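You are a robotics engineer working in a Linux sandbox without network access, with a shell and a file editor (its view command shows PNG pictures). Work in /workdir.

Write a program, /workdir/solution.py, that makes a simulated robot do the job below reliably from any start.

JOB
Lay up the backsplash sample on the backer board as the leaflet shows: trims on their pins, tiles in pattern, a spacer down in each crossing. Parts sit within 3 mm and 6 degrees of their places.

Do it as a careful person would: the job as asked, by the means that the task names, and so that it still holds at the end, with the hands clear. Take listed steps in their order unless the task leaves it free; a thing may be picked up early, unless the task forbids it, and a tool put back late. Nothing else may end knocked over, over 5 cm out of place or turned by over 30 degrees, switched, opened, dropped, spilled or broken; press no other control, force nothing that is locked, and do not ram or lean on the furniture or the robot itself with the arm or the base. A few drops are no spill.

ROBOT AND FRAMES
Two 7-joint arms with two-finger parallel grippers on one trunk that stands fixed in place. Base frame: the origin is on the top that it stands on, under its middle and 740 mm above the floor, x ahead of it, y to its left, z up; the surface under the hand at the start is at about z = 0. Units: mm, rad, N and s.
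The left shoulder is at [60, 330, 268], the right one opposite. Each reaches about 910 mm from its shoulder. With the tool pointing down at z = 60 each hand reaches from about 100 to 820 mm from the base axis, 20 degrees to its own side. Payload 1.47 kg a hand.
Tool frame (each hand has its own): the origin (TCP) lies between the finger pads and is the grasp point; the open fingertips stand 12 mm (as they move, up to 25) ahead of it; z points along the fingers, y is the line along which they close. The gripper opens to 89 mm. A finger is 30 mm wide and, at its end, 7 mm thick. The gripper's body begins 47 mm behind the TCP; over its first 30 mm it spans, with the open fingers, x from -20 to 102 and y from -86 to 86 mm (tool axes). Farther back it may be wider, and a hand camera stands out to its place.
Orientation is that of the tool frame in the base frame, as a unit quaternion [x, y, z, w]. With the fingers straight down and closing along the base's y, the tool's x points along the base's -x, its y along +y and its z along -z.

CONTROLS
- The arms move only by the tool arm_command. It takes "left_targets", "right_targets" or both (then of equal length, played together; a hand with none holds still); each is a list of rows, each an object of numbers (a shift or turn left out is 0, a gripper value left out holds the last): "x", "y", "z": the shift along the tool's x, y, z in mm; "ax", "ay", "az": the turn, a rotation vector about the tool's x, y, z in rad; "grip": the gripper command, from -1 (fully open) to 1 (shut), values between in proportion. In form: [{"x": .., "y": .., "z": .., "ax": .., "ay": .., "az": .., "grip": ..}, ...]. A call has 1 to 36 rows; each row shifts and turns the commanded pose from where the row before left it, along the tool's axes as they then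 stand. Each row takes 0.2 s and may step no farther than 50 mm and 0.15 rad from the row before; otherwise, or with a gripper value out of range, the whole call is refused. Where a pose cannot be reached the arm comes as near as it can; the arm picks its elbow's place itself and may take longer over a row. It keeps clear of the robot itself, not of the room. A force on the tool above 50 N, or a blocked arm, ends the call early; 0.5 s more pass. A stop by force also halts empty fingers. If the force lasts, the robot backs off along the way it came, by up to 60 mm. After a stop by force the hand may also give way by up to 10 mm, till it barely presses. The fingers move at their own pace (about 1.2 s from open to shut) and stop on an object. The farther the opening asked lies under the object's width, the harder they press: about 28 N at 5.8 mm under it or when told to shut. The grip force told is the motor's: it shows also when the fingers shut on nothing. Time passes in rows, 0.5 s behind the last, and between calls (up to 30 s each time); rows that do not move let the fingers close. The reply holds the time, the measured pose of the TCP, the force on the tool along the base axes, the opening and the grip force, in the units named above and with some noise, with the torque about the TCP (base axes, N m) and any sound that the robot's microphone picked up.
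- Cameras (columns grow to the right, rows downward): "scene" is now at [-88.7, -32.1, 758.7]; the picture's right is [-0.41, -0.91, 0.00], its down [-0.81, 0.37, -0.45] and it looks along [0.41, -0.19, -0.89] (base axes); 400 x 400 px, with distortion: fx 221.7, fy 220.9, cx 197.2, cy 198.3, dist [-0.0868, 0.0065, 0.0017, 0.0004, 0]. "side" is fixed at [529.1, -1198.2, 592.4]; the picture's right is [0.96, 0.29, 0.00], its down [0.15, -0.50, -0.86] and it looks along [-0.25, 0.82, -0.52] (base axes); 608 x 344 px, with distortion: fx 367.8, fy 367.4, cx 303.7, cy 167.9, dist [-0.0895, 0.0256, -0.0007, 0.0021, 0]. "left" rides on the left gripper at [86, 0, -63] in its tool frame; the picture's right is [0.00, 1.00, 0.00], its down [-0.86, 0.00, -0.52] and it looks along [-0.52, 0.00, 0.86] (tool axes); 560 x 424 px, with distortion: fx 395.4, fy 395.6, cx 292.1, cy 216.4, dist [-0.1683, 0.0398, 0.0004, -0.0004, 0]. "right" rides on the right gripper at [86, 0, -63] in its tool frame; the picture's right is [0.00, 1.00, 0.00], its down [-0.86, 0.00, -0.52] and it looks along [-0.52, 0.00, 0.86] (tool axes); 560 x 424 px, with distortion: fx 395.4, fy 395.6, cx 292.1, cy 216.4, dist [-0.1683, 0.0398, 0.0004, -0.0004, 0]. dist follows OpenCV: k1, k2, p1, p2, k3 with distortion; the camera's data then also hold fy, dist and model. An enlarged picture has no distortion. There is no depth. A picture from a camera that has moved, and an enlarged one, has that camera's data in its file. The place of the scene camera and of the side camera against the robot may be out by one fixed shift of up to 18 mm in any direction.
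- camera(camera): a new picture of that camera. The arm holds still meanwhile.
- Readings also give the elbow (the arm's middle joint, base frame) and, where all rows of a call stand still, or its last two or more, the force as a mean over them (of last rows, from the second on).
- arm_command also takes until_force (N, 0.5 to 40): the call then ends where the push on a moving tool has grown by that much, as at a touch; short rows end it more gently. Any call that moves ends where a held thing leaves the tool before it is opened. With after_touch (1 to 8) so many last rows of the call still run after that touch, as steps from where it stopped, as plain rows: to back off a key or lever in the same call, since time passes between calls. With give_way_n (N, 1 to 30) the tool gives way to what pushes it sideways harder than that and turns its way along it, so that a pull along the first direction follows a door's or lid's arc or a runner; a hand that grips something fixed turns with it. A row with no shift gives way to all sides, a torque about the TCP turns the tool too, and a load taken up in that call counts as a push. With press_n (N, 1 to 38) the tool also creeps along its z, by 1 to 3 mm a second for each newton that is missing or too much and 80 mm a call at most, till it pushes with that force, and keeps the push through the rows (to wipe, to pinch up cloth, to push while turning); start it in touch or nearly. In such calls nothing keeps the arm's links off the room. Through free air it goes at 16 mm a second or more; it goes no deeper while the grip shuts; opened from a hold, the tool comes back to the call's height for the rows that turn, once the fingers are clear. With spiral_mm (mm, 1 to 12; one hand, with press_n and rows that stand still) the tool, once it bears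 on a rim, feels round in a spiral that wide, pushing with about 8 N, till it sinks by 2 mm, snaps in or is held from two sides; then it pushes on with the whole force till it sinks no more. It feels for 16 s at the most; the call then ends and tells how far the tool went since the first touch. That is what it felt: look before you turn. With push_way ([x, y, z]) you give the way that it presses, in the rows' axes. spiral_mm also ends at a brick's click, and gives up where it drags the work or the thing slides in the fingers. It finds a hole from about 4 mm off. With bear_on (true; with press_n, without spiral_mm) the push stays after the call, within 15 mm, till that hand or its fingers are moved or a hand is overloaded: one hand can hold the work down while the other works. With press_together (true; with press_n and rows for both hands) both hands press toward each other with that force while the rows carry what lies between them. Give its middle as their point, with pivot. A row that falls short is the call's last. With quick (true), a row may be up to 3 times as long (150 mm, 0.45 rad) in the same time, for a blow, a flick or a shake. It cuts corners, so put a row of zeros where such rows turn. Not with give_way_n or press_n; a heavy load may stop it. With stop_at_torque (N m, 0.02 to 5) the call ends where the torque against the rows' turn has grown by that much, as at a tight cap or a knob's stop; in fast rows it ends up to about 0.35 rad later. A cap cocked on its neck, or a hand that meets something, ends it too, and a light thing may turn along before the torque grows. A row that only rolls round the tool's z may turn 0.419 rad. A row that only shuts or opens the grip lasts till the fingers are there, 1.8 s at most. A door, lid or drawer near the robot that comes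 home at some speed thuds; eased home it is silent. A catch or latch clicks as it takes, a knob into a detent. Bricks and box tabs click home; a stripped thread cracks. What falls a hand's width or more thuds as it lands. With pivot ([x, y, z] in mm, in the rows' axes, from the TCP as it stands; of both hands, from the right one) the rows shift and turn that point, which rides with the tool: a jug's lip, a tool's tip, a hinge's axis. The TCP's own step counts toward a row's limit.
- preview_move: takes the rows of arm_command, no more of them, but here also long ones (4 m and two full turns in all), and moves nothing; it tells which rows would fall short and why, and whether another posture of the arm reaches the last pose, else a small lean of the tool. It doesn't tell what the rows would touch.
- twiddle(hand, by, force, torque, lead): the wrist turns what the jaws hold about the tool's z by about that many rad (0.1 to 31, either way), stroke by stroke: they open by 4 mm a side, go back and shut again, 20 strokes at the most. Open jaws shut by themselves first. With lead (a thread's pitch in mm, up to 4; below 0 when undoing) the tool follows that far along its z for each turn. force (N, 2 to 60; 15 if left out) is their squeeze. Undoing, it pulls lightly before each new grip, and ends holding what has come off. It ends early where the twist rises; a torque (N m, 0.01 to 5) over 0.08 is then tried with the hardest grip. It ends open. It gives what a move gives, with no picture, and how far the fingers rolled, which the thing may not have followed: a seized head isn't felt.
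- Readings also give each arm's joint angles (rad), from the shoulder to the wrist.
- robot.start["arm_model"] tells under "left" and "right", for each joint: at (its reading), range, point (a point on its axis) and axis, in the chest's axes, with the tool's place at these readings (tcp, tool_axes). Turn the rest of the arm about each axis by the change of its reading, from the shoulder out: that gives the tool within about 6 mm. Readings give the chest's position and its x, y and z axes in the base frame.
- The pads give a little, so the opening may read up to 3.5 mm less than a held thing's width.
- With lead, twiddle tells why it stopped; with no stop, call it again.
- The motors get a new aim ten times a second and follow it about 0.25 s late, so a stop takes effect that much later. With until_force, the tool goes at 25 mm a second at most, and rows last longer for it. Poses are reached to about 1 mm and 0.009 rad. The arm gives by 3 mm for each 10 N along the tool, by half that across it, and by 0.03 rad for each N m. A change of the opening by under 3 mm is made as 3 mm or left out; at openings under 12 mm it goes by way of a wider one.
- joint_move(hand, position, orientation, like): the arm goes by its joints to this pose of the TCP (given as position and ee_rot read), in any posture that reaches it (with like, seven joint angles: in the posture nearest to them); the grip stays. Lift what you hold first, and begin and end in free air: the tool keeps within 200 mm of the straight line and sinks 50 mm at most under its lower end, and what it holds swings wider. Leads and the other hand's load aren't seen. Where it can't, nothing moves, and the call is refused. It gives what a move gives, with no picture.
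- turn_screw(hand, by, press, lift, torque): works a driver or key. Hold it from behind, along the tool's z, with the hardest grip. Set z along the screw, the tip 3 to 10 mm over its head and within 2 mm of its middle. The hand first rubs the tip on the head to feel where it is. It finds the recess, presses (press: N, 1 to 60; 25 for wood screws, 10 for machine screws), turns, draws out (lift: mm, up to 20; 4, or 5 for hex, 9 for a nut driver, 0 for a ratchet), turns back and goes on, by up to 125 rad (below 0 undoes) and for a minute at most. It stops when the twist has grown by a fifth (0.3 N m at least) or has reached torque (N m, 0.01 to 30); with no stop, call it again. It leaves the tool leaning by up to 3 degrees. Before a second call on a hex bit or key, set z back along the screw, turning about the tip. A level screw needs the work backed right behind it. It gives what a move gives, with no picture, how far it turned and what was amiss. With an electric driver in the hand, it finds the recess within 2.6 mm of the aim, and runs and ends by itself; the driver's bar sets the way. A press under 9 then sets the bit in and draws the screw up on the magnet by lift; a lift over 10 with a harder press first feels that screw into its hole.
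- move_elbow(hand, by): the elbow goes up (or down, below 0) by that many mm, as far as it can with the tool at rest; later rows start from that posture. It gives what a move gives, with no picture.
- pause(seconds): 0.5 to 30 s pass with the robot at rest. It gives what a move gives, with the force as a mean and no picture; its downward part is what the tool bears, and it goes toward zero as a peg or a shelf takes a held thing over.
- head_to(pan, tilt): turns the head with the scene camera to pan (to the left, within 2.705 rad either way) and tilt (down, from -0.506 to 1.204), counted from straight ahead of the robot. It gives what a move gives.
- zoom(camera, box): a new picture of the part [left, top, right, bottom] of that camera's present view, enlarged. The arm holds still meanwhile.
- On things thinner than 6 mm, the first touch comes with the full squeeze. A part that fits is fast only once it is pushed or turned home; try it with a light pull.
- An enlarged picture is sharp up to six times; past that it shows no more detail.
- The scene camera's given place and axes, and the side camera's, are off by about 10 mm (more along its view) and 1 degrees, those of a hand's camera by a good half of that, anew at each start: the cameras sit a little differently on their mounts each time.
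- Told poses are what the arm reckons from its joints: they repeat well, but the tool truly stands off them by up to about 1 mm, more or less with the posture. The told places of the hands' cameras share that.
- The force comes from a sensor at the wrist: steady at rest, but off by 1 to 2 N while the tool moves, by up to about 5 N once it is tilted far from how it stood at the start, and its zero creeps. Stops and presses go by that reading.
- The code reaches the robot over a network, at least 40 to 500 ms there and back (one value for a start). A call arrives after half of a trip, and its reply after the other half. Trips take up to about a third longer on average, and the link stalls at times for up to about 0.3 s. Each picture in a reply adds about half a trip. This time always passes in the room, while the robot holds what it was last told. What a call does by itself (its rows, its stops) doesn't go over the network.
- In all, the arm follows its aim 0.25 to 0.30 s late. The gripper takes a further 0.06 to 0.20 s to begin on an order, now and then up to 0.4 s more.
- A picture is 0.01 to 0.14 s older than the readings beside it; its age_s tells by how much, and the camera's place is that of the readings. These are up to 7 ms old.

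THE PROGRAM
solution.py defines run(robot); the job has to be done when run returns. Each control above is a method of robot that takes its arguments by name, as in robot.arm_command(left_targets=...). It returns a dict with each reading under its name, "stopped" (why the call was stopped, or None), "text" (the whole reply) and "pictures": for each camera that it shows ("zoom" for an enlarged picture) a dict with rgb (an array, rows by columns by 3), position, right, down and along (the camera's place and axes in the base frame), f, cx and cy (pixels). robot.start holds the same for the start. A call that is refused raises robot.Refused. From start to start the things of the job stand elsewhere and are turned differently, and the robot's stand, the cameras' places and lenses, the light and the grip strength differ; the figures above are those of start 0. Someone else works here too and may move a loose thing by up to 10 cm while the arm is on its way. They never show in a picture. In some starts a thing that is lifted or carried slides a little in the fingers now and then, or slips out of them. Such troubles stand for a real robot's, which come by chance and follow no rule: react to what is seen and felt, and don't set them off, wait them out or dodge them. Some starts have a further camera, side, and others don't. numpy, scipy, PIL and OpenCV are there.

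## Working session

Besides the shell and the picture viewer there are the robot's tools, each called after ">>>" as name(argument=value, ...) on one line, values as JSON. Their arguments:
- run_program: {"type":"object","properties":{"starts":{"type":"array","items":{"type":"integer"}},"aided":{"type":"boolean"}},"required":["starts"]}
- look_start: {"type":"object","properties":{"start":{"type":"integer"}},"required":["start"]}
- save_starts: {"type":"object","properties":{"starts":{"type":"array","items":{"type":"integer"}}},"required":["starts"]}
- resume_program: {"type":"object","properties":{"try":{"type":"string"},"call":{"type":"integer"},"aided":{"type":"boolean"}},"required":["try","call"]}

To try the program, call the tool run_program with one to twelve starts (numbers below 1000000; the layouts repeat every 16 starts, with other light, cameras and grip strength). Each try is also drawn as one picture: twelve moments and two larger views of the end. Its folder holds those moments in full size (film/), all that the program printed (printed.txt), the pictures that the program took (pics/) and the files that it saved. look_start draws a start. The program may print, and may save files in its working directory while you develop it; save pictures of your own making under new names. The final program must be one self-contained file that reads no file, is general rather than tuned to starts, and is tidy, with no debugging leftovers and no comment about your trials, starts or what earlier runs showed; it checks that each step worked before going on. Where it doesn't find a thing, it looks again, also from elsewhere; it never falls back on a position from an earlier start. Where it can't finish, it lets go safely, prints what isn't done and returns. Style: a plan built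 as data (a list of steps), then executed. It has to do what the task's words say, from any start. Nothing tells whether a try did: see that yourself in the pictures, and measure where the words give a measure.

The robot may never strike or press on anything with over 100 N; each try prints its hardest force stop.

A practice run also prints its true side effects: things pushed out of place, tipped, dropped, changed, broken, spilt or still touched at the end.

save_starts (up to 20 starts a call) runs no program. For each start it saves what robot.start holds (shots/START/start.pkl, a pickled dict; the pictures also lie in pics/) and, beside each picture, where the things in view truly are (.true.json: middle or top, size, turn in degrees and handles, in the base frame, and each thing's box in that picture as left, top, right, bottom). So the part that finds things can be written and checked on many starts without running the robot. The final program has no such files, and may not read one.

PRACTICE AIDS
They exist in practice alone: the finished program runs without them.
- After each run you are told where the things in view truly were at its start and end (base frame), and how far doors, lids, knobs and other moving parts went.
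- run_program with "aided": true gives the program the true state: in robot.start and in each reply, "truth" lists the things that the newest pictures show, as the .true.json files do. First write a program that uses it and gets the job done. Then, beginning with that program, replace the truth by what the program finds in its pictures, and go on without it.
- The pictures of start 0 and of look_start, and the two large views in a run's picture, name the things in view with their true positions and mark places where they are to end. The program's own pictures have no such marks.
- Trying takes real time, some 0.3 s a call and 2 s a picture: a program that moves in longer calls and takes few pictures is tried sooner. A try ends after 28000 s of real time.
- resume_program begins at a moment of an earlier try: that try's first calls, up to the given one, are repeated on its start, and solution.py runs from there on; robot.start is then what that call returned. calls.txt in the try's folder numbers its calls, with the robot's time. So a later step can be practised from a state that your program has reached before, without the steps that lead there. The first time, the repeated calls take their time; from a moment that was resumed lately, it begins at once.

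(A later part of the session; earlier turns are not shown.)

```bash
cd /workdir && cat src/p6*.py
```

```text
# ---------------------------------------------------------------------------- knowing the bench

SURVEY_HEIGHT = 315.0
LYING_FLAT = spread(8, 8, 0.5, 0.2, 0.2, 8)
PROPPED_UP = spread(8, 8, 3, 5, 4, 8)


class Bench(Mover):
    """Finds the board, the leaflet and the loose parts, and keeps track of them."""

    def __init__(self, robot):
        super().__init__(robot)
        self.board = None
        self.leaflet = None
        self.loose = []
        self.laid = {}              # step: its part's pose in the board's frame
        self.viewpoints = []
        self.cells = None           # points all over the bench round the board
        self.is_table = None        # at which of them the table's wood has been seen
        self.is_surveyed = False

    def low_things(self, but=None):
        solids = [part.solid for part in self.loose if part is not but]
        return solids + self.board_solids(self.board) if self.board is not None else solids

    def board_solids(self, board):
        laid = [step.kind.body.at(board @ at) for step, at in self.laid.items()]
        return [SLAB.at(board), BATTEN.at(board), *laid]

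    def spacer_solids(self):
        laid = [SPACER.body.at(self.board @ at) for step, at in self.laid.items() if step.kind is SPACER]
        return laid + [part.solid for part in self.loose if part.kind.is_spacer]

    def on_board(self, part):
        return SLAB.at(self.board).distance(apply(at_height(level(part.at), 1), part.kind.footprint(-3))).min() == 0

    @staticmethod
    def ground(points, solids):
        """The height of the highest of the solids under each point."""
        middle = points.mean(axis=0)
        reach = norm(points - middle).max() + 40
        return np.max([np.zeros(len(points)),
                       *(solid.top(points) for solid in solids if solid.distance(middle) < reach)], axis=0)

    def resting(self, kind, at, solids):
        """The pose in which a part comes to rest at this place, on the table and the solids."""
        spots = kind.footprint(-2)
        heights = self.ground(apply(level(at), spots), solids)
        if np.ptp(heights) < 1:
            return at_height(level(at), heights.max())
        rise_x, rise_y, z = linprog((0, 0, 1), -(spots + (0, 0, 1)), -heights, bounds=(None, None)).x
        return at_height(level(at), z) @ twist([0, 0, 0, *np.arctan([rise_y, -rise_x]), 0])

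    def screens(self):
        """The tall things that stand in the way of a view."""
        solids = [*HEAD_POST, *(arm.column_shape for arm in self.arms)]
        return solids if self.leaflet is None else [*solids, LEAFLET_SHAPE.at(self.leaflet)]

    # Choosing views.

    def look_at(self, points, height, weights=None, arm=None, yaw=None):
        """Take a picture, from a place not used before, that shows as many of the points as can be."""
        weights = np.ones(len(points)) if weights is None else weights
        points, weights = points[weights > 0], weights[weights > 0]
        yaws = np.arange(12) * PI / 6 if yaw is None else yaw + np.array([-0.6, -0.3, 0, 0.3, 0.6])
        lows, highs = points.min(axis=0) - 250, points.max(axis=0) + 250
        places = lattice(*(np.arange(lows[k], highs[k], height / 6 + 10) for k in (0, 1)), yaws)
        radii = [norm(places[:, :2] - each.base) for each in ([arm] if arm else self.arms)]
        places = places[np.any([(radius > 230) & (radius < 740 - height / 3.3) for radius in radii], axis=0)]
        places = places[places[:, 0] > -80]
        for used_by, used in self.viewpoints:
            if arm in (None, used_by) and abs(used[2, 3] - height) < 40:
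                places = places[(norm(places[:, :2] - used[:2, 3]) > 70)
                                | (np.abs(wrap(places[:, 2] - heading(used))) > 0.7)]
        ahead = np.stack([np.cos(places[:, 2]), np.sin(places[:, 2])], axis=1)
        aside, eyes, drop = ahead[:, ::-1] * (-1, 1), places[:, :2] + 86 * ahead, height + 64
        back = ((eyes * ahead).sum(axis=1)[:, None] - ahead @ points[:, :2].T) / drop
        side = np.abs((eyes * aside).sum(axis=1)[:, None] - aside @ points[:, :2].T) / drop
        worth = np.clip(np.minimum(np.minimum(back * 10, (1 - back) * 6), (0.58 + 0.3 * back - side) * 6), 0, 1)
        routes = []
        for k in np.argsort(worth @ weights)[::-1][:250]:
            hidden = np.any([solid.hides((*eyes[k], drop), points) for solid in self.screens()], axis=0)
            tool = pose(*places[k, :2], height, places[k, 2]) @ FINGERS_DOWN
            routes.append(Route([tool], WIDEST, -(worth[k] * ~hidden) @ weights, arm))
        best = min((route.cost for route in routes), default=0)
        route = self.enter([replace(route, cost=-12 * route.cost / best) for route in routes if route.cost < 0])
        if route is None:
            return None
        self.viewpoints.append((route.arm, route.stops[0]))
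        return route.arm.picture()

    def sweep(self, points, height, weights=None, most=16):
        """Pictures from one place after another till all the points have been seen."""
        weights = np.ones(len(points)) if weights is None else weights.copy()
        for _ in range(most):
            picture = self.look_at(points, height, weights) if weights.max() > 0.05 else None
            if picture is None:
                return
            yield picture
            shown = [picture.shows(points + shift, self.screens()) & (norm(points - picture.eye) < 1.5 * picture.eye[2])
                     for shift in lattice((-25, 25), (-25, 25), (0,))]
            weights *= np.where(np.all(shown, axis=0), 0, np.where(np.any(shown, axis=0), 0.3, 0.93))

    # The board.

    def spot_board(self, picture):
        """The board's rough pose in a picture and how sure that is."""
        view = TopView(picture, BOARD_TOP, 5, self.screens())
        grey = has_hue(view.tones, ((-0.14, 0.11), (-0.14, 0.13))) & view.valid
        seeds = cv2.blur((grey | ~view.valid).astype(np.float32), (31, 31)) > (0.0 if self.laid else 0.8)
        seeds &= cv2.blur(grey.astype(np.float32), (61, 61)) > 0.1
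        found = view.scan(BOARD_PROBES, NOT_WOOD, seeds, np.arange(0, 2 * PI, 0.05), 0.45)
        return found[0] if found else (None, 0)

    def board_points(self, board):
        return apply(board, lattice(np.linspace(-215, 215, 11), np.linspace(-145, 145, 7), (BOARD_TOP,)))

    def find_board(self):
        front = lattice(np.arange(100, 701, 50), np.arange(-600, 601, 50), (0,))
        weights = np.exp(-(norm(front - (330, 0, 0)) / 500) ** 2)
        for picture in itertools.chain(self.sweep(front, SAFE_HEIGHT, weights), self.sweep(front, SAFE_HEIGHT)):
            board, sureness = self.spot_board(picture)
            for _ in range(2):
                if board is not None and sureness < 0.8:
                    picture = self.look_at(self.board_points(board), SAFE_HEIGHT)
                    board, sureness = self.spot_board(picture) if picture else (None, 0)
            if sureness > 0.72:
                self.board = board
                return
        raise Setback("the board was not found")

    def fit_board(self, picture, guess, spreads, reach, covers=()):
        """Fit the board together with the parts that are laid on it."""
        bodies, sketch = self.board_solids(np.eye(4)), BOARD_SKETCH
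        for body in bodies[2:]:
            sketch = sketch[body.distance(sketch[:, 0]) > 4.5]
        sketch = np.concatenate([sketch] + [placed_sketch(at, laid.kind.model.sketch)
                                            for laid, at in self.laid.items() if laid.kind is not SPACER])
        solids = [*self.screens(), *(solid.grown(3) for solid in (*covers, *(p.solid for p in self.loose)))]
        return picture.fit(Model(sketch, bodies), guess, spreads, reach, solids, pivot=picture.tool)

    def locate_board(self, picture, guess, spreads, reach):
        """Fit the board from a rough guess, and from others round it if that does not agree well."""
        fits = []
        for shift in sorted(lattice(*[(-1.3 * reach, 0, 1.3 * reach)] * 2, (0,)), key=norm):
            fit = self.fit_board(picture, pose(*shift) @ guess, spreads, reach)
            fits.append(self.fit_board(picture, fit.at, spreads, reach / 2) if fit.support < 0.85 else fit)
            if fits[-1].support > 0.85:
                break
        return max(fits, key=lambda each: each.merit)

    def calibrate(self, arm, views):
        """Work out from pictures of the board how the hand's camera sits, and where the board is."""
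        def errors(change):
            board = self.board @ pose(change[6], change[7], 0, change[8])
            return np.concatenate([picture.errors(match, board, picture.told @ twist(own) @ twist(change[:6]))
                                   for (picture, match), own in zip(views, change[9:].reshape(-1, 6))])

        spreads = np.concatenate([spread(6, 6, 8, 0.6, 0.6, 0.6), (15, 15, 0.05),
                                  *[spread(0.5, 0.5, 0.5, 0.08, 0.08, 0.08)] * len(views)])
        change = settle(errors, spreads, 20)
        arm.mount, arm.board = twist(change[:6]), self.board @ pose(change[6], change[7], 0, change[8])

    def learn_camera(self, arm, views, height, yaws):
        """Add views of the board to an arm's calibration.  Gives their pictures."""
        pictures = []
        for yaw in yaws:
            picture = self.look_at(self.board_points(self.board), height, arm=arm, yaw=yaw)
            if picture is None:
                continue
            pictures.append(picture)
            guess = self.board if arm.board is None else arm.board
            loose = spread(8, 8, 6, 0.8, 0.8, 1.5) / (1 if len(views) < 2 else 2)
            fit = self.locate_board(picture, guess, loose, 16 if len(views) < 2 else 10)
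            if fit.hits < 100 or fit.support < 0.7:
                continue
            face = apply(fit.at, lattice(np.linspace(-170, 170, 25), np.linspace(-80, 100, 13), (BOARD_TOP,)))
            face = face[picture.shows(face, self.screens())]
            if not views and len(face):
                arm.grey = arm.grey + np.median(picture.tones(face), axis=0)
            views.append((picture, fit.match))
            self.calibrate(arm, views)
        return pictures

    def register(self, picture, covers=()):
        """The board's pose as this very picture shows it."""
        fit = self.fit_board(picture, picture.arm.board, spread(1.2, 1.2, 0.8, 0.25, 0.25, 0.4), 3.5, covers)
        if fit.support < 0.4 and fit.match.in_view > 25:
            raise Setback("the board is not where it was")
        return fit.at

    def refind_board(self):
        """Follow the board to where it has been moved."""
        before = self.board
        self.find_board()
        for height, reach in ((SAFE_HEIGHT, 16), (160, 6)):
            self.add_to_worktop(self.board_points(self.board))
            picture = self.look_at(self.board_points(self.board), height)
            fit = picture and self.locate_board(picture, self.board, spread(8, 8, 1, 0.2, 0.2, 3), reach)
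            if not fit or fit.support < 0.4:
                self.board = before
                raise Setback("the board was not found again")
            self.board = at_height(level(fit.at), 0)
        for arm in self.arms:
            arm.board = self.board @ inverse(before) @ arm.board

    # The leaflet.

    def find_leaflet(self, arm, pictures):
        """Find the card's lower edge behind the board; from then on the hands may go low."""
        behind = apply(self.board, lattice(np.arange(-340, 341, 40), (170, 210, 250), (0,)))
        yaws = heading(self.board) + np.arange(-0.4, 0.41, 0.02)
        more = (self.look_at(behind, SAFE_HEIGHT, arm=arm) for _ in range(8))
        fits = []
        for picture in filter(None, itertools.chain(pictures, more)):
            view = TopView(picture, 3, 4, self.screens())
            local = apply(inverse(self.board), view.points)
            seeds = (np.abs(local[..., 0]) < 260) & (np.abs(local[..., 1] - 250) < 110)
            for guess, _ in view.scan(LEAFLET_PROBES, NOT_WOOD, seeds, yaws, 0.5)[:1]:
                fit = picture.fit(CARD_MODEL, guess, spread(10, 5, 0.3, 0.1, 0.1, 2), 14, self.screens())
                corners = picture.shows(apply(fit.at, lattice((-225, 225), (0,), (0,))), self.screens())
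                fits.append((fit.merit * (1 + corners.sum()), fit.at))
                behind = apply(fit.at, lattice(np.linspace(-260, 260, 9), (-30, 30), (0,)))
            if fits and fits[-1][0] > 125:
                break
        if not fits:
            raise Setback("the leaflet was not found")
        self.leaflet = max(fits, key=lambda entry: entry[0])[1]
        self.tall += [CARD.at(self.leaflet), CARD_FOOT.at(self.leaflet)]
        self.add_to_worktop(self.board_points(self.board))

    # The loose parts.

    def surroundings(self, kind, guess):
        """The board and the parts other than the one of this kind at the guess; the latter also by themselves."""
        others = [part for part in self.loose if not part.may_be(kind, guess)]
        others += [Part(step.kind, self.board @ at) for step, at in self.laid.items()]
        return [solid.at(self.board) for solid in (SLAB, BATTEN, *PINS)] + [part.solid for part in others], others

    def sound_fit(self, picture, kind, guess, starts, spreads, known, pinning=3):
        """The best fit from the starts that is well seen, rests on something and has the kind's colour."""
        solids, others = self.surroundings(kind, guess)
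        screens = self.screens() + solids
        twins = [part.solid.grown(1.5).as_backdrop() for part in others if part.kind.upright is kind.upright]
        sight = apply(guess, (0, 0, kind.height)) - picture.eye
        starts = [pose(*sight[:2] * (start - guess)[2, 3] / sight[2]) @ start for start in starts]
        for fit in sorted((picture.fit(kind.model, start, spreads, 7, screens + twins) for start in starts),
                          key=lambda each: abs((each.at - guess)[2, 3]) - each.merit):
            if fit.hits < 18 or fit.pinning < pinning or fit.support < (0.55 if fit.at[2, 3] < 1.5 or known else 0.65):
                continue
            underside = apply(fit.at, kind.footprint(-3))
            sunk = (self.ground(underside, self.board_solids(self.board)) - underside[:, 2]).max()
            afloat = (underside[:, 2] - self.ground(underside, solids)).min()
            if (sunk < (11 if kind is SPACER else 4) and afloat < 4 and tilt(fit.at) < 0.7
                    and (known and kind is not WHITE or self.has_colour(picture, kind, fit.at, screens, known))):
                return fit
        return None

    def propped_poses(self, kind, guess):
        """Poses in which a part near a guessed place may lean on what is round it."""
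        solids = self.surroundings(kind, guess)[0]
        if tilt(guess) > 0.02:
            yield guess
        if np.ptp(self.ground(apply(level(guess), kind.footprint(15)), solids)) > 1:
            rest = self.resting(kind, guess, solids)
            yield rest
            for roll, pitch in ((0.25, 0), (0.5, 0), (0, 0.15), (0.25, 0.15), (0.25, -0.15)):
                middle = at_height(level(guess), max(np.sin([abs(pitch), roll]) @ kind.body.half[:2], rest[2, 3]))
                yield from (middle @ twist([0, 0, 0, side * roll, side * pitch, 0]) for side in (-1, 1))

    def measure_lying(self, picture, kind, guess, known):
        """A part that lies flat near a guess, and how well it shows."""
        def fit_from(changes, **demands):
            starts = [at_height(level(guess), floor) @ change for floor in floors for change in changes]
            return self.sound_fit(picture, kind, guess, starts, LYING_FLAT, known, **demands)

        heights = self.ground(apply(level(guess), kind.footprint(-2)), self.surroundings(kind, guess)[0]).round()
        floors = {heights.min(), np.median(heights)} if kind.is_spacer else {heights.min()}
        if kind.is_spacer:
            fit = fit_from([pose(yaw=yaw) for yaw in np.arange(0, kind.symmetry, PI / (10 if kind is SPACER else 6))])
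        elif known and kind is FALLEN[TRIM]:            # from close above, nothing tells of a shift along it
            fit = fit_from([pose()], pinning=0)
        else:
            fit = fit_from([pose()])
            if fit is None or fit.pinning < 8:          # its ends may lie out of reach
                span = 108 if known and kind is TRIM else 36
                fit = fit_from([pose(x) for x in range(-span, span + 1, 12)])
        if fit is None:
            return None, -1
        return Part(kind, at_height(level(fit.at), min(floors, key=lambda z: abs(z - fit.at[2, 3])))), fit.support

    def measure_propped(self, picture, kind, guess, known):
        """A part that leans on something near a guess, and how well it shows."""
        starts = [] if kind.is_spacer else self.propped_poses(kind, guess)
        fit = self.sound_fit(picture, kind, guess, starts, PROPPED_UP, known)
        return (Part(kind, fit.at), fit.support) if fit else (None, -1)

    def measure(self, picture, kind, guess, known):
        """The loose part near a guess, or None.  It counts as fallen or propped only where that clearly shows."""
        kinds = [kind.upright, *(fallen for upright, fallen in FALLEN.items() if upright is kind.upright)]
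        best, support = None, -1
        for way, each in itertools.product((self.measure_lying, self.measure_propped), kinds):
            if support < 0.88:
                part, shown = way(picture, each, guess, known)
                if shown > support + 0.12:
                    best, support = part, shown
        return best and replace(best, seen_from=norm(best.at[:3, 3] - picture.eye))

    @staticmethod
    def has_colour(picture, kind, at, solids, known):
        face = apply(at, kind.footprint(-4, kind.height - 14 * kind.is_spacer))
        shown = picture.shows(face, solids)
        if shown.mean() < (0.1 if known else 0.4):
            return False
        tones = picture.tones(face[shown])
        if kind is WHITE:       # the board has its hue, but is darker
            return has_hue(tones, kind.hue).mean() > 0.6 and (at[2, 3] < 1.5 or tones.mean() > 0.2)
        return has_hue(tones, kind.hue).mean() > 0.25

    def guesses(self, picture):
        """Kinds and rough poses of what looks like parts: on the table, and of lacking kinds on the board."""
        for z, kinds in ((0, KINDS), (15, self.lacking() if self.is_surveyed else ())):
            view = kinds and TopView(picture, z + 10, 2.0, self.screens())
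            for kind in kinds:
                for guess in view.guesses(kind):
                    place = guess[:3, 3]
                    from_board = SLAB.at(self.board).distance(place)
                    wanted = from_board < 40 if z else from_board > 0 and norm(self.cells - place).min() < 30
                    if wanted and norm(place - picture.eye) < 1.7 * picture.eye[2]:
                        yield kind, at_height(guess, z + 10 - kind.height if kind is not SPACER else z)

    def is_laid(self, kind, at):
        return any(step.kind.has_shape_of(kind) and apart(at, self.board @ laid) < (18 if step.kind is kind else 8)
                   for step, laid in self.laid.items())

    def note(self, picture, wanted=None):
        """Bring the list of loose parts up to date with a picture, which has to show the wanted part."""
        shown = picture.shows(self.cells, self.screens() + self.board_solids(self.board))
        self.is_table |= shown & has_hue(picture.tones(self.cells), WOOD_HUE)
        found = []
        for kind, guess in itertools.chain([(wanted.kind, wanted.at)] if wanted else [], self.guesses(picture)):
            if self.is_laid(kind, guess) or any(apart(guess, part.at) < 10 for part in found):
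                continue
            fresh = self.measure(picture, kind, guess, wanted is not None and guess is wanted.at)
            if fresh and not (self.is_laid(kind, fresh.at)
                              or any(apart(fresh.at, part.at) < 14 or part.may_be(kind, fresh.at) for part in found)):
                found.append(fresh)
        kind = wanted and wanted.kind
        for part in list(self.loose):
            fresh = [each for each in found if part.may_be(each.kind, each.at)]
            if fresh:
                self.merge(part, fresh[0], part is wanted)
                found.remove(fresh[0])
            elif part is wanted or self.is_gone(picture, part):
                self.loose.remove(part)
        for part in found:
            if not self.on_board(part) or part.kind.upright in self.lacking():
                self.loose.append(part)
                self.add_to_worktop(apply(part.at, part.kind.footprint(0)))
        if wanted and (wanted not in self.loose or wanted.kind is not kind):
            raise Setback(f"the {kind.name} is not where it was")

    @staticmethod
    def merge(part, fresh, wanted):
        if fresh.kind is GREEN or fresh.seen_from < 220:        # a glint can make green look white from afar
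            part.kind = fresh.kind
        if wanted or fresh.seen_from < 1.15 * part.seen_from or apart(fresh.at, part.at) > 5:
            part.at, part.seen_from = turned_like(fresh.at, part.at, part.kind.symmetry), fresh.seen_from

    def is_gone(self, picture, part):
        """Whether the picture has a good view of a part's place, and the part is not there."""
        points = apply(part.at, part.kind.footprint(3, part.kind.height))
        near = norm(part.at[:3, 3] - picture.eye) < min(max(1.1 * part.seen_from, 230), 1.4 * picture.eye[2])
        return (near and picture.shows(points, self.screens() + self.low_things(part)).mean() > 0.9
                and self.measure(picture, part.kind, part.at, False) is None)

    def open_steps(self):
        return [step for step in PLAN if step not in self.laid]

    def lacking(self):
        needed = [step.kind for step in self.open_steps()]
        have = [part.kind.upright for part in self.loose]
        return [kind for kind in KINDS if have.count(kind) < needed.count(kind)]

    def search(self, kinds, near=None):
        """Look over the bench, first round a place if one is given, till no part of these kinds is lacking."""
        free = np.min([solid.distance(self.cells) for solid in (*self.screens(), SLAB.at(self.board))], axis=0) > 0
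        weights = free * np.exp(-(norm(self.cells - self.board[:3, 3]) / 550) ** 2)
        sweeps = [self.sweep(self.cells, height, weights) for height in (SURVEY_HEIGHT, 0.7 * SURVEY_HEIGHT)]
        if near is not None:
            self.viewpoints = []
            around = lattice(np.arange(-120, 121, 30), np.arange(-120, 121, 30), (0,))
            sweeps.insert(0, self.sweep(around[norm(around) < 125] + (*near[:2], 0), 200, most=3))
        pictures = itertools.chain(*sweeps)
        while set(self.lacking()) & set(kinds):
            picture = next(pictures, None)
            if picture is None:
                return
            self.note(picture)

    def survey(self):
        for arm in self.arms:
            self.withdraw(arm, SAFE_HEIGHT)
        for arm in sorted(self.arms, key=lambda each: -abs(each.polar(each.tool)[1])):
            self.park(arm)
        self.find_board()
        self.cells = apply(self.board, lattice(np.arange(-600, 601, 40), np.arange(-440, 441, 40), (0,)))
        self.is_table = np.zeros(len(self.cells), bool)
        pictures = []
        for arm in sorted(self.arms, key=lambda each: each.polar(self.board)[0]):
            views, outward = [], arm.polar(self.board)[1]
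            pictures += self.learn_camera(arm, views, SAFE_HEIGHT, outward + np.array([-1.6, 1.6]))
            if self.leaflet is None:
                self.board = self.board if arm.board is None else arm.board
                self.find_leaflet(arm, list(pictures))
            for height in (160, 230, 160):
                pictures += self.learn_camera(arm, views, height, outward + np.array([2.4, 0.8, -0.8, -2.4]))
                if len(views) > 3:
                    break
            else:
                raise Setback(f"the {arm.side} camera could not be calibrated")
        for picture in pictures:
            self.note(picture)
        self.search(KINDS)
        self.is_surveyed = True
```

```bash
cd /workdir && cat src/p7*.py
```

```text
# ------------------------------------------------------------------------------- handling parts

HOVER_HEIGHT = 15.0         # a held part is lined up this far over its place
SLID = spread(5, 0.4, 2, 0.5, 0.005, 0.5)               # how a part may have shifted between the pads
SPACER_SLID = spread(3, 0.4, 0.02, 0.005, 0.005, 4)
TIPPED = spread(0, 0, 2, 0.5, 5, 0)
DRAG_LEANS = (0, -0.35, 0.35, 0.6, 0.75)


class Handler(Bench):
    """Picks parts up, carries them, sets them down and slides them."""

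    def __init__(self, robot):
        super().__init__(robot)
        self.held = None            # the route on which a part is in the fingers
        self.snags = []             # grasps on the way to which a finger met something unseen
        self.variety = 0.0          # grows with each setback, so that other routes get their turn
        self.chance = np.random.default_rng(0)

    def carry_routes(self, part, place=None, plain=False):
        """Ways to pick a part up and, if a place is given, to set it down there."""
        kind, flat, routes = part.kind, level(part.at), []
        grips = [(kind.shifts[0], kind.leans[0], 12)] if plain else itertools.product(kind.shifts, kind.leans, (12, 6))
        turns = [0] if place is None else np.arange(0, 2 * PI, kind.symmetry)
        tip_height = kind.tip_height + 2.5 * (tilt(part.at) > 0.02)
        for (shift, lean, room), side, turn in itertools.product(grips, range(kind.sides), turns):
            hold = (pose(yaw=2 * PI * side / kind.sides) @ pose(shift, 0, tip_height + 11 * abs(lean))
                    @ FINGERS_DOWN @ pitched(lean) @ pose(z=-fingertip(kind.width)))
            if any(alike(part.at @ hold, snag, 12, 25) for snag in self.snags):
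                continue
            stops = [at_height(flat @ hold, LOOK_HEIGHT + flat[2, 3]), part.at @ hold,
                     at_height(flat, CARRY_HEIGHT) @ hold]
            cost = abs(shift) / 10 + 40 * abs(lean) + (12 - room) / 3 + self.variety * self.chance.random()
            if place is not None:
                above = at_height(place @ pose(yaw=turn), CARRY_HEIGHT)
                end = place @ pose(yaw=turn) @ kind.righting
                stops += [above @ hold, raised(end, HOVER_HEIGHT) @ hold, end @ hold]
                cost += apart(flat, end) / 300 + abs(wrap(heading(above) - heading(flat))) / 3
                if not kind.is_spacer and (end @ hold)[:2, 0] @ (end - self.board)[:2, 3] > 50:
                    cost += 2.5         # from outside, the camera would see the trim in front of the tile's end
            routes.append(Route(stops, kind.width + room, cost, part=part, hold=hold, turn=turn))
        return routes

    def approach(self, parts, routes_for):
        """Bring a hand over one of the parts and look at it closely.  Gives the route on, or None."""
        route = self.enter([route for part in parts for route in routes_for(part)])
        if route is None:
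            return None
        for _ in range(4):
            arm, part, viewpoint = route.arm, route.part, route.arm.aim
            self.note(arm.picture(), part)
            route = self.enter(routes_for(part))
            if route is None:
                raise Setback(f"a {part.kind.name} lies otherwise than it seemed")
            if route.arm is arm and alike(arm.aim, viewpoint, 35, 50):
                return route
        raise Setback("no steady way to a part was found")

    def pick_up(self, route):
        arm, part, planned, drop = route.arm, route.part, route.part.at, 28
        arm.go(raised(route.stops[GRASP], drop))
        self.note(arm.picture(), part)
        if abs((part.at - planned)[2, 3]) < 7:          # from so near, its lean shows less well than before
            part.at = at_height(level(part.at), planned[2, 3]) @ inverse(level(planned)) @ planned
        grasp = part.at @ route.hold
        if not alike(grasp, route.stops[GRASP], 5, 20 if part.kind.is_spacer else 5):
            raise Setback(f"the {part.kind.name} has moved")
        if not alike(raised(grasp, drop), arm.aim, 1, 1):
            arm.go(raised(grasp, drop))
        if arm.feel_down(drop, 5) > 2.5:
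            self.snags += [grasp, grasp @ pose(yaw=PI)]
            raise Setback("a finger met something on its way down")
        arm.set_opening(part.kind.width - 7)
        if abs(arm.opening - part.kind.width + 0.5) > 3:
            arm.set_opening(route.opening)
            raise Setback(f"the fingers did not close on the {part.kind.name}")
        route.hold = inverse(part.at) @ at_height(grasp, arm.tool[2, 3])
        self.loose.remove(part)
        self.held = route

    def still_holds(self):
        return self.held is not None and self.held.arm.opening > self.held.part.kind.width - 4.5

    def check_hold(self):
        if not self.still_holds():
            raise Setback(f"the {self.held.part.kind.name} slipped out")

    def carry(self):
        route = self.held
        route.arm.go(*route.legs[LIFT], *route.legs[CARRY])
        route.arm.go(*route.legs[HOVER], until_force=10)
        self.check_hold()

    def in_hand(self, picture):
        """Where the held part is.  It counts as tipped between the pads only where that clearly shows."""
        route, kind = self.held, self.held.part.kind
        alike_behind = [solid.grown(2).as_backdrop() for solid in self.spacer_solids() if kind is SPACER]

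        def worth(fit):
            return fit.support * (fit.pinning > 6) - apart(fit.at, picture.tool @ inverse(route.hold)) / 300

        def best_fit(slides, pitches, spreads):
            guesses = [picture.tool @ pose(slide, 0, 15) @ pitched(pitch) @ pose(z=-15) @ inverse(route.hold)
                       for slide in slides for pitch in pitches]
            return max((picture.fit(kind.model, guess, spreads, 4, alike_behind, guess @ pose(yaw=heading(route.hold)))
                        for guess in guesses), key=worth)

        slid = SPACER_SLID if kind is SPACER else SLID
        fit = best_fit((0, -6, 6), (0,), slid)
        if worth(fit) < 0.75:
            tipped = best_fit(range(-32, 33, 8), (0, -0.12, 0.12, -0.25, 0.25), np.maximum(slid, TIPPED))
            fit = tipped if worth(tipped) > worth(fit) + 0.2 else fit
        if worth(fit) < 0.5:
            raise Setback(f"the {kind.name} is not seen between the fingers")
        route.hold = inverse(fit.at) @ picture.tool
        return fit.at

    def let_go(self, part):
        """Open the fingers and draw them off what they held, which is now that loose part."""
        arm = self.held.arm
        arm.set_opening(self.held.part.kind.width + RELEASE)
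        self.held = None
        self.loose.append(part)
        arm.go(arm.aim @ pose(z=-24))

    def put_down(self, part, tool):
        """Lower the held part onto whatever is under it, which is expected with the tool at that pose."""
        arm = self.held.arm
        arm.feel_down((arm.aim - tool)[2, 3] + 4, 3, slowly=9)
        self.let_go(part)

    def put_back(self):
        """Return the held part along its way to where it lay."""
        route, arm = self.held, self.held.arm
        way = [route.stops[LIFT], *route.legs[CARRY]]
        reached = np.argmin([apart(arm.aim, each) + 50 * norm(untwist(inverse(arm.aim) @ each)[3:]) for each in way])
        arm.follow([at_height(arm.aim, way[0][2, 3]), *way[reached::-1]])
        at = self.resting(route.part.kind, arm.tool @ inverse(route.hold), self.low_things())
        self.put_down(Part(route.part.kind, at), at @ route.hold)

    # Parts that cannot be taken straight to their place.

    def free_spots(self, part, near):
        """Poses where the part has room, the nearest first: on the bare table or, to right a trim, on the board."""
        places, solids = self.cells[self.off_worktop(self.cells) < -35], self.low_things(part) + self.screens()
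        if part.kind is FALLEN[TRIM]:
            places = np.vstack([places, apply(self.board, lattice((-60, 0, 60), (0, 30), (BOARD_TOP,)))])
        around = part.kind.footprint(22, 1)
        for place in places[np.argsort(norm(places - near))]:
            for turn in np.arange(0, part.kind.symmetry, PI / 4):
                spot = pose(*place, heading(self.board) + turn)
                has_ground = place[2] > 0 or self.is_table[part.kind.body.at(spot).distance(self.cells) < 32].all()
                if has_ground and all(solid.distance(apply(spot, around)).min() > 0 for solid in solids):
                    yield spot

    def move_aside(self, parts, onward=None):
        """Take one of the parts to a free spot, from which it can go on to a place if one is given."""
        for part in parts:
            if not self.possible(self.carry_routes(part)):
                continue
            near = (part.at + (part.at if onward is None else onward))[:3, 3] / 2
            for spot in itertools.islice(self.free_spots(part, near), 120):
                if onward is not None and not self.possible(self.carry_routes(Part(part.kind, spot), onward, True)):
                    continue
                route = self.approach([part], lambda each, spot=spot: self.carry_routes(each, spot))
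                if route is not None:
                    self.pick_up(route)
                    self.carry()
                    self.put_down(Part(part.kind.upright, spot), route.stops[SEAT])
                    return True
        return False

    def touches(self, part, alongs, leans):
        """Poses, in a part's frame and with their costs, in which shut fingers can press on it."""
        touches = []
        for along, lean, k in itertools.product(alongs, leans, range(24)):
            tip = pose(*apply(part.at, (along, 0, part.kind.height + 3)), heading(part.at) + k * PI / 12)
            tool = tip @ FINGERS_DOWN @ pitched(lean) @ pose(10 * np.sign(lean), 0, -fingertip(0))
            touches.append((inverse(part.at) @ tool, 8 * abs(lean) + abs(along) / 8 + (k % 6 > 0) / 2))
        return touches

    def drag_routes(self, part, shift, touches):
        """Ways to slide a part under the fingertips."""
        changes = (pose(z=60 if norm(shift) > 14 else 30), pose(), pose(*shift))
        return [Route([change @ part.at @ touch for change in changes], 0,
                      cost + self.variety * self.chance.random(), part=part) for touch, cost in touches]

    @staticmethod
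    def drag(route):
        """Slide the route's part from its second stop to its third."""
        arm, (above, start, end) = route.arm, route.stops
        shift = end @ inverse(start)
        arm.go(raised(start, 4))
        arm.feel_down(12, 3)
        arm.follow([arm.aim] * 3 + [shift @ arm.aim] * 2, step=np.clip(apart(start, end) / 3, 1.5, 5),
                   press_n=4, push_way=(-arm.aim[2, :3]).tolist())
        route.part.at = shift @ route.part.at
        arm.aim = arm.tool
        arm.follow([at_height(arm.aim, above[2, 3])])
        arm.aim = arm.tool

    def slid(self, part, shift):
        """The part as it would lie after sliding that far, or None if it would run into something."""
        at, count, reach = part.at, int(norm(shift) / 8) + 1, norm(shift) + part.kind.body.half[0] + 20
        solids = [solid for solid in self.low_things(part) if solid.distance(at[:3, 3]) < reach]
        rim = part.kind.footprint(-1 if norm(shift) < 40 else 4, 2)

        def overlaps(frame):
            points = apply(frame, rim)
            return np.array([(solid.top(points) - points[:, 2]).clip(0).sum() for solid in solids])

        for _ in range(count):
            moved = pose(*shift / count) @ at
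            if ((overlaps(moved) > overlaps(at) + 1).any()
                    or any(solid.distance(apply(moved, rim)).min() == 0 for solid in self.screens())):
                return None
            at = self.resting(part.kind, moved, solids)
        return Part(part.kind, at)

    def useful_shifts(self, part, by):
        """Slides of about that length after which a part can be taken, then such as bring it nearer."""
        def remoteness(at):
            return apart(at, self.board) + max(min(arm.polar(at)[0] for arm in self.arms), 600)

        shifts = [apply(pose(yaw=heading(part.at) + k * PI / 8), (length, 0, 0))[:2]
                  for length in (16, 30, 45, 70, 100, 150) for k in range(16)]
        nearer = []
        for shift in sorted(shifts, key=lambda s: abs(norm(s) - by) + 0.6 * remoteness(pose(*s) @ part.at)):
            short_of_it = self.slid(part, shift) and self.slid(part, 0.75 * shift)
            if not short_of_it or tilt(short_of_it.at) > 0.02:
                continue
            if self.possible([replace(route, part=part) for route in self.carry_routes(short_of_it, plain=True)]):
                yield shift
            elif remoteness(short_of_it.at) < remoteness(part.at) - 45:
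                nearer.append(shift)
        yield from nearer

    def drag_clear(self, parts, by):
        """Slide one of the parts to where it is easier to take."""
        for part in parts:
            end = max(part.kind.body.half[0] - 15, 0)
            touches = [touch for touch in self.touches(part, {0, -end, end}, DRAG_LEANS)
                       if self.possible(self.drag_routes(part, (0, 0), [touch]))]
            for shift in self.useful_shifts(part, by) if touches else ():
                route = self.approach([part], lambda each, shift=shift: self.drag_routes(each, shift, touches))
                if route is not None:
                    self.drag(route)
                    part.at = self.resting(part.kind, part.at, self.low_things(part))
                    self.note(route.arm.picture(), part)
                    return True
        return False

    def crowding(self, parts):
        """The other loose parts that lie close to one of these."""
        return [other for other in self.loose if other not in parts
                and any(part.solid.distance(apply(other.at, other.kind.footprint(0, 5))).min() < 20 for part in parts)]

    def fetch(self, kind, place):
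        """Pick up a part of the kind and bring it over the place, clearing the board of strays first."""
        for attempt in range(8):
            strays = [part for part in self.loose if self.on_board(part)]
            parts = (strays or [part for part in self.loose if part.kind is kind]
                     or [part for part in self.loose if part.kind.upright is kind])
            in_the_way = len(strays) > 1 or any(part.kind is not kind for part in parts)
            route = None if in_the_way else self.approach(parts, lambda part: self.carry_routes(part, place))
            if route is not None:
                self.pick_up(route)
                self.carry()
                return
            if not (self.move_aside(parts, None if in_the_way else place)
                    or self.drag_clear(parts, min(25 + 20 * attempt, 70)) or self.move_aside(self.crowding(parts))):
                break
        self.loose = [part for part in self.loose if part not in parts]      # they have to be looked for afresh
        raise Setback(f"no {kind.name} can be brought to its place")
```

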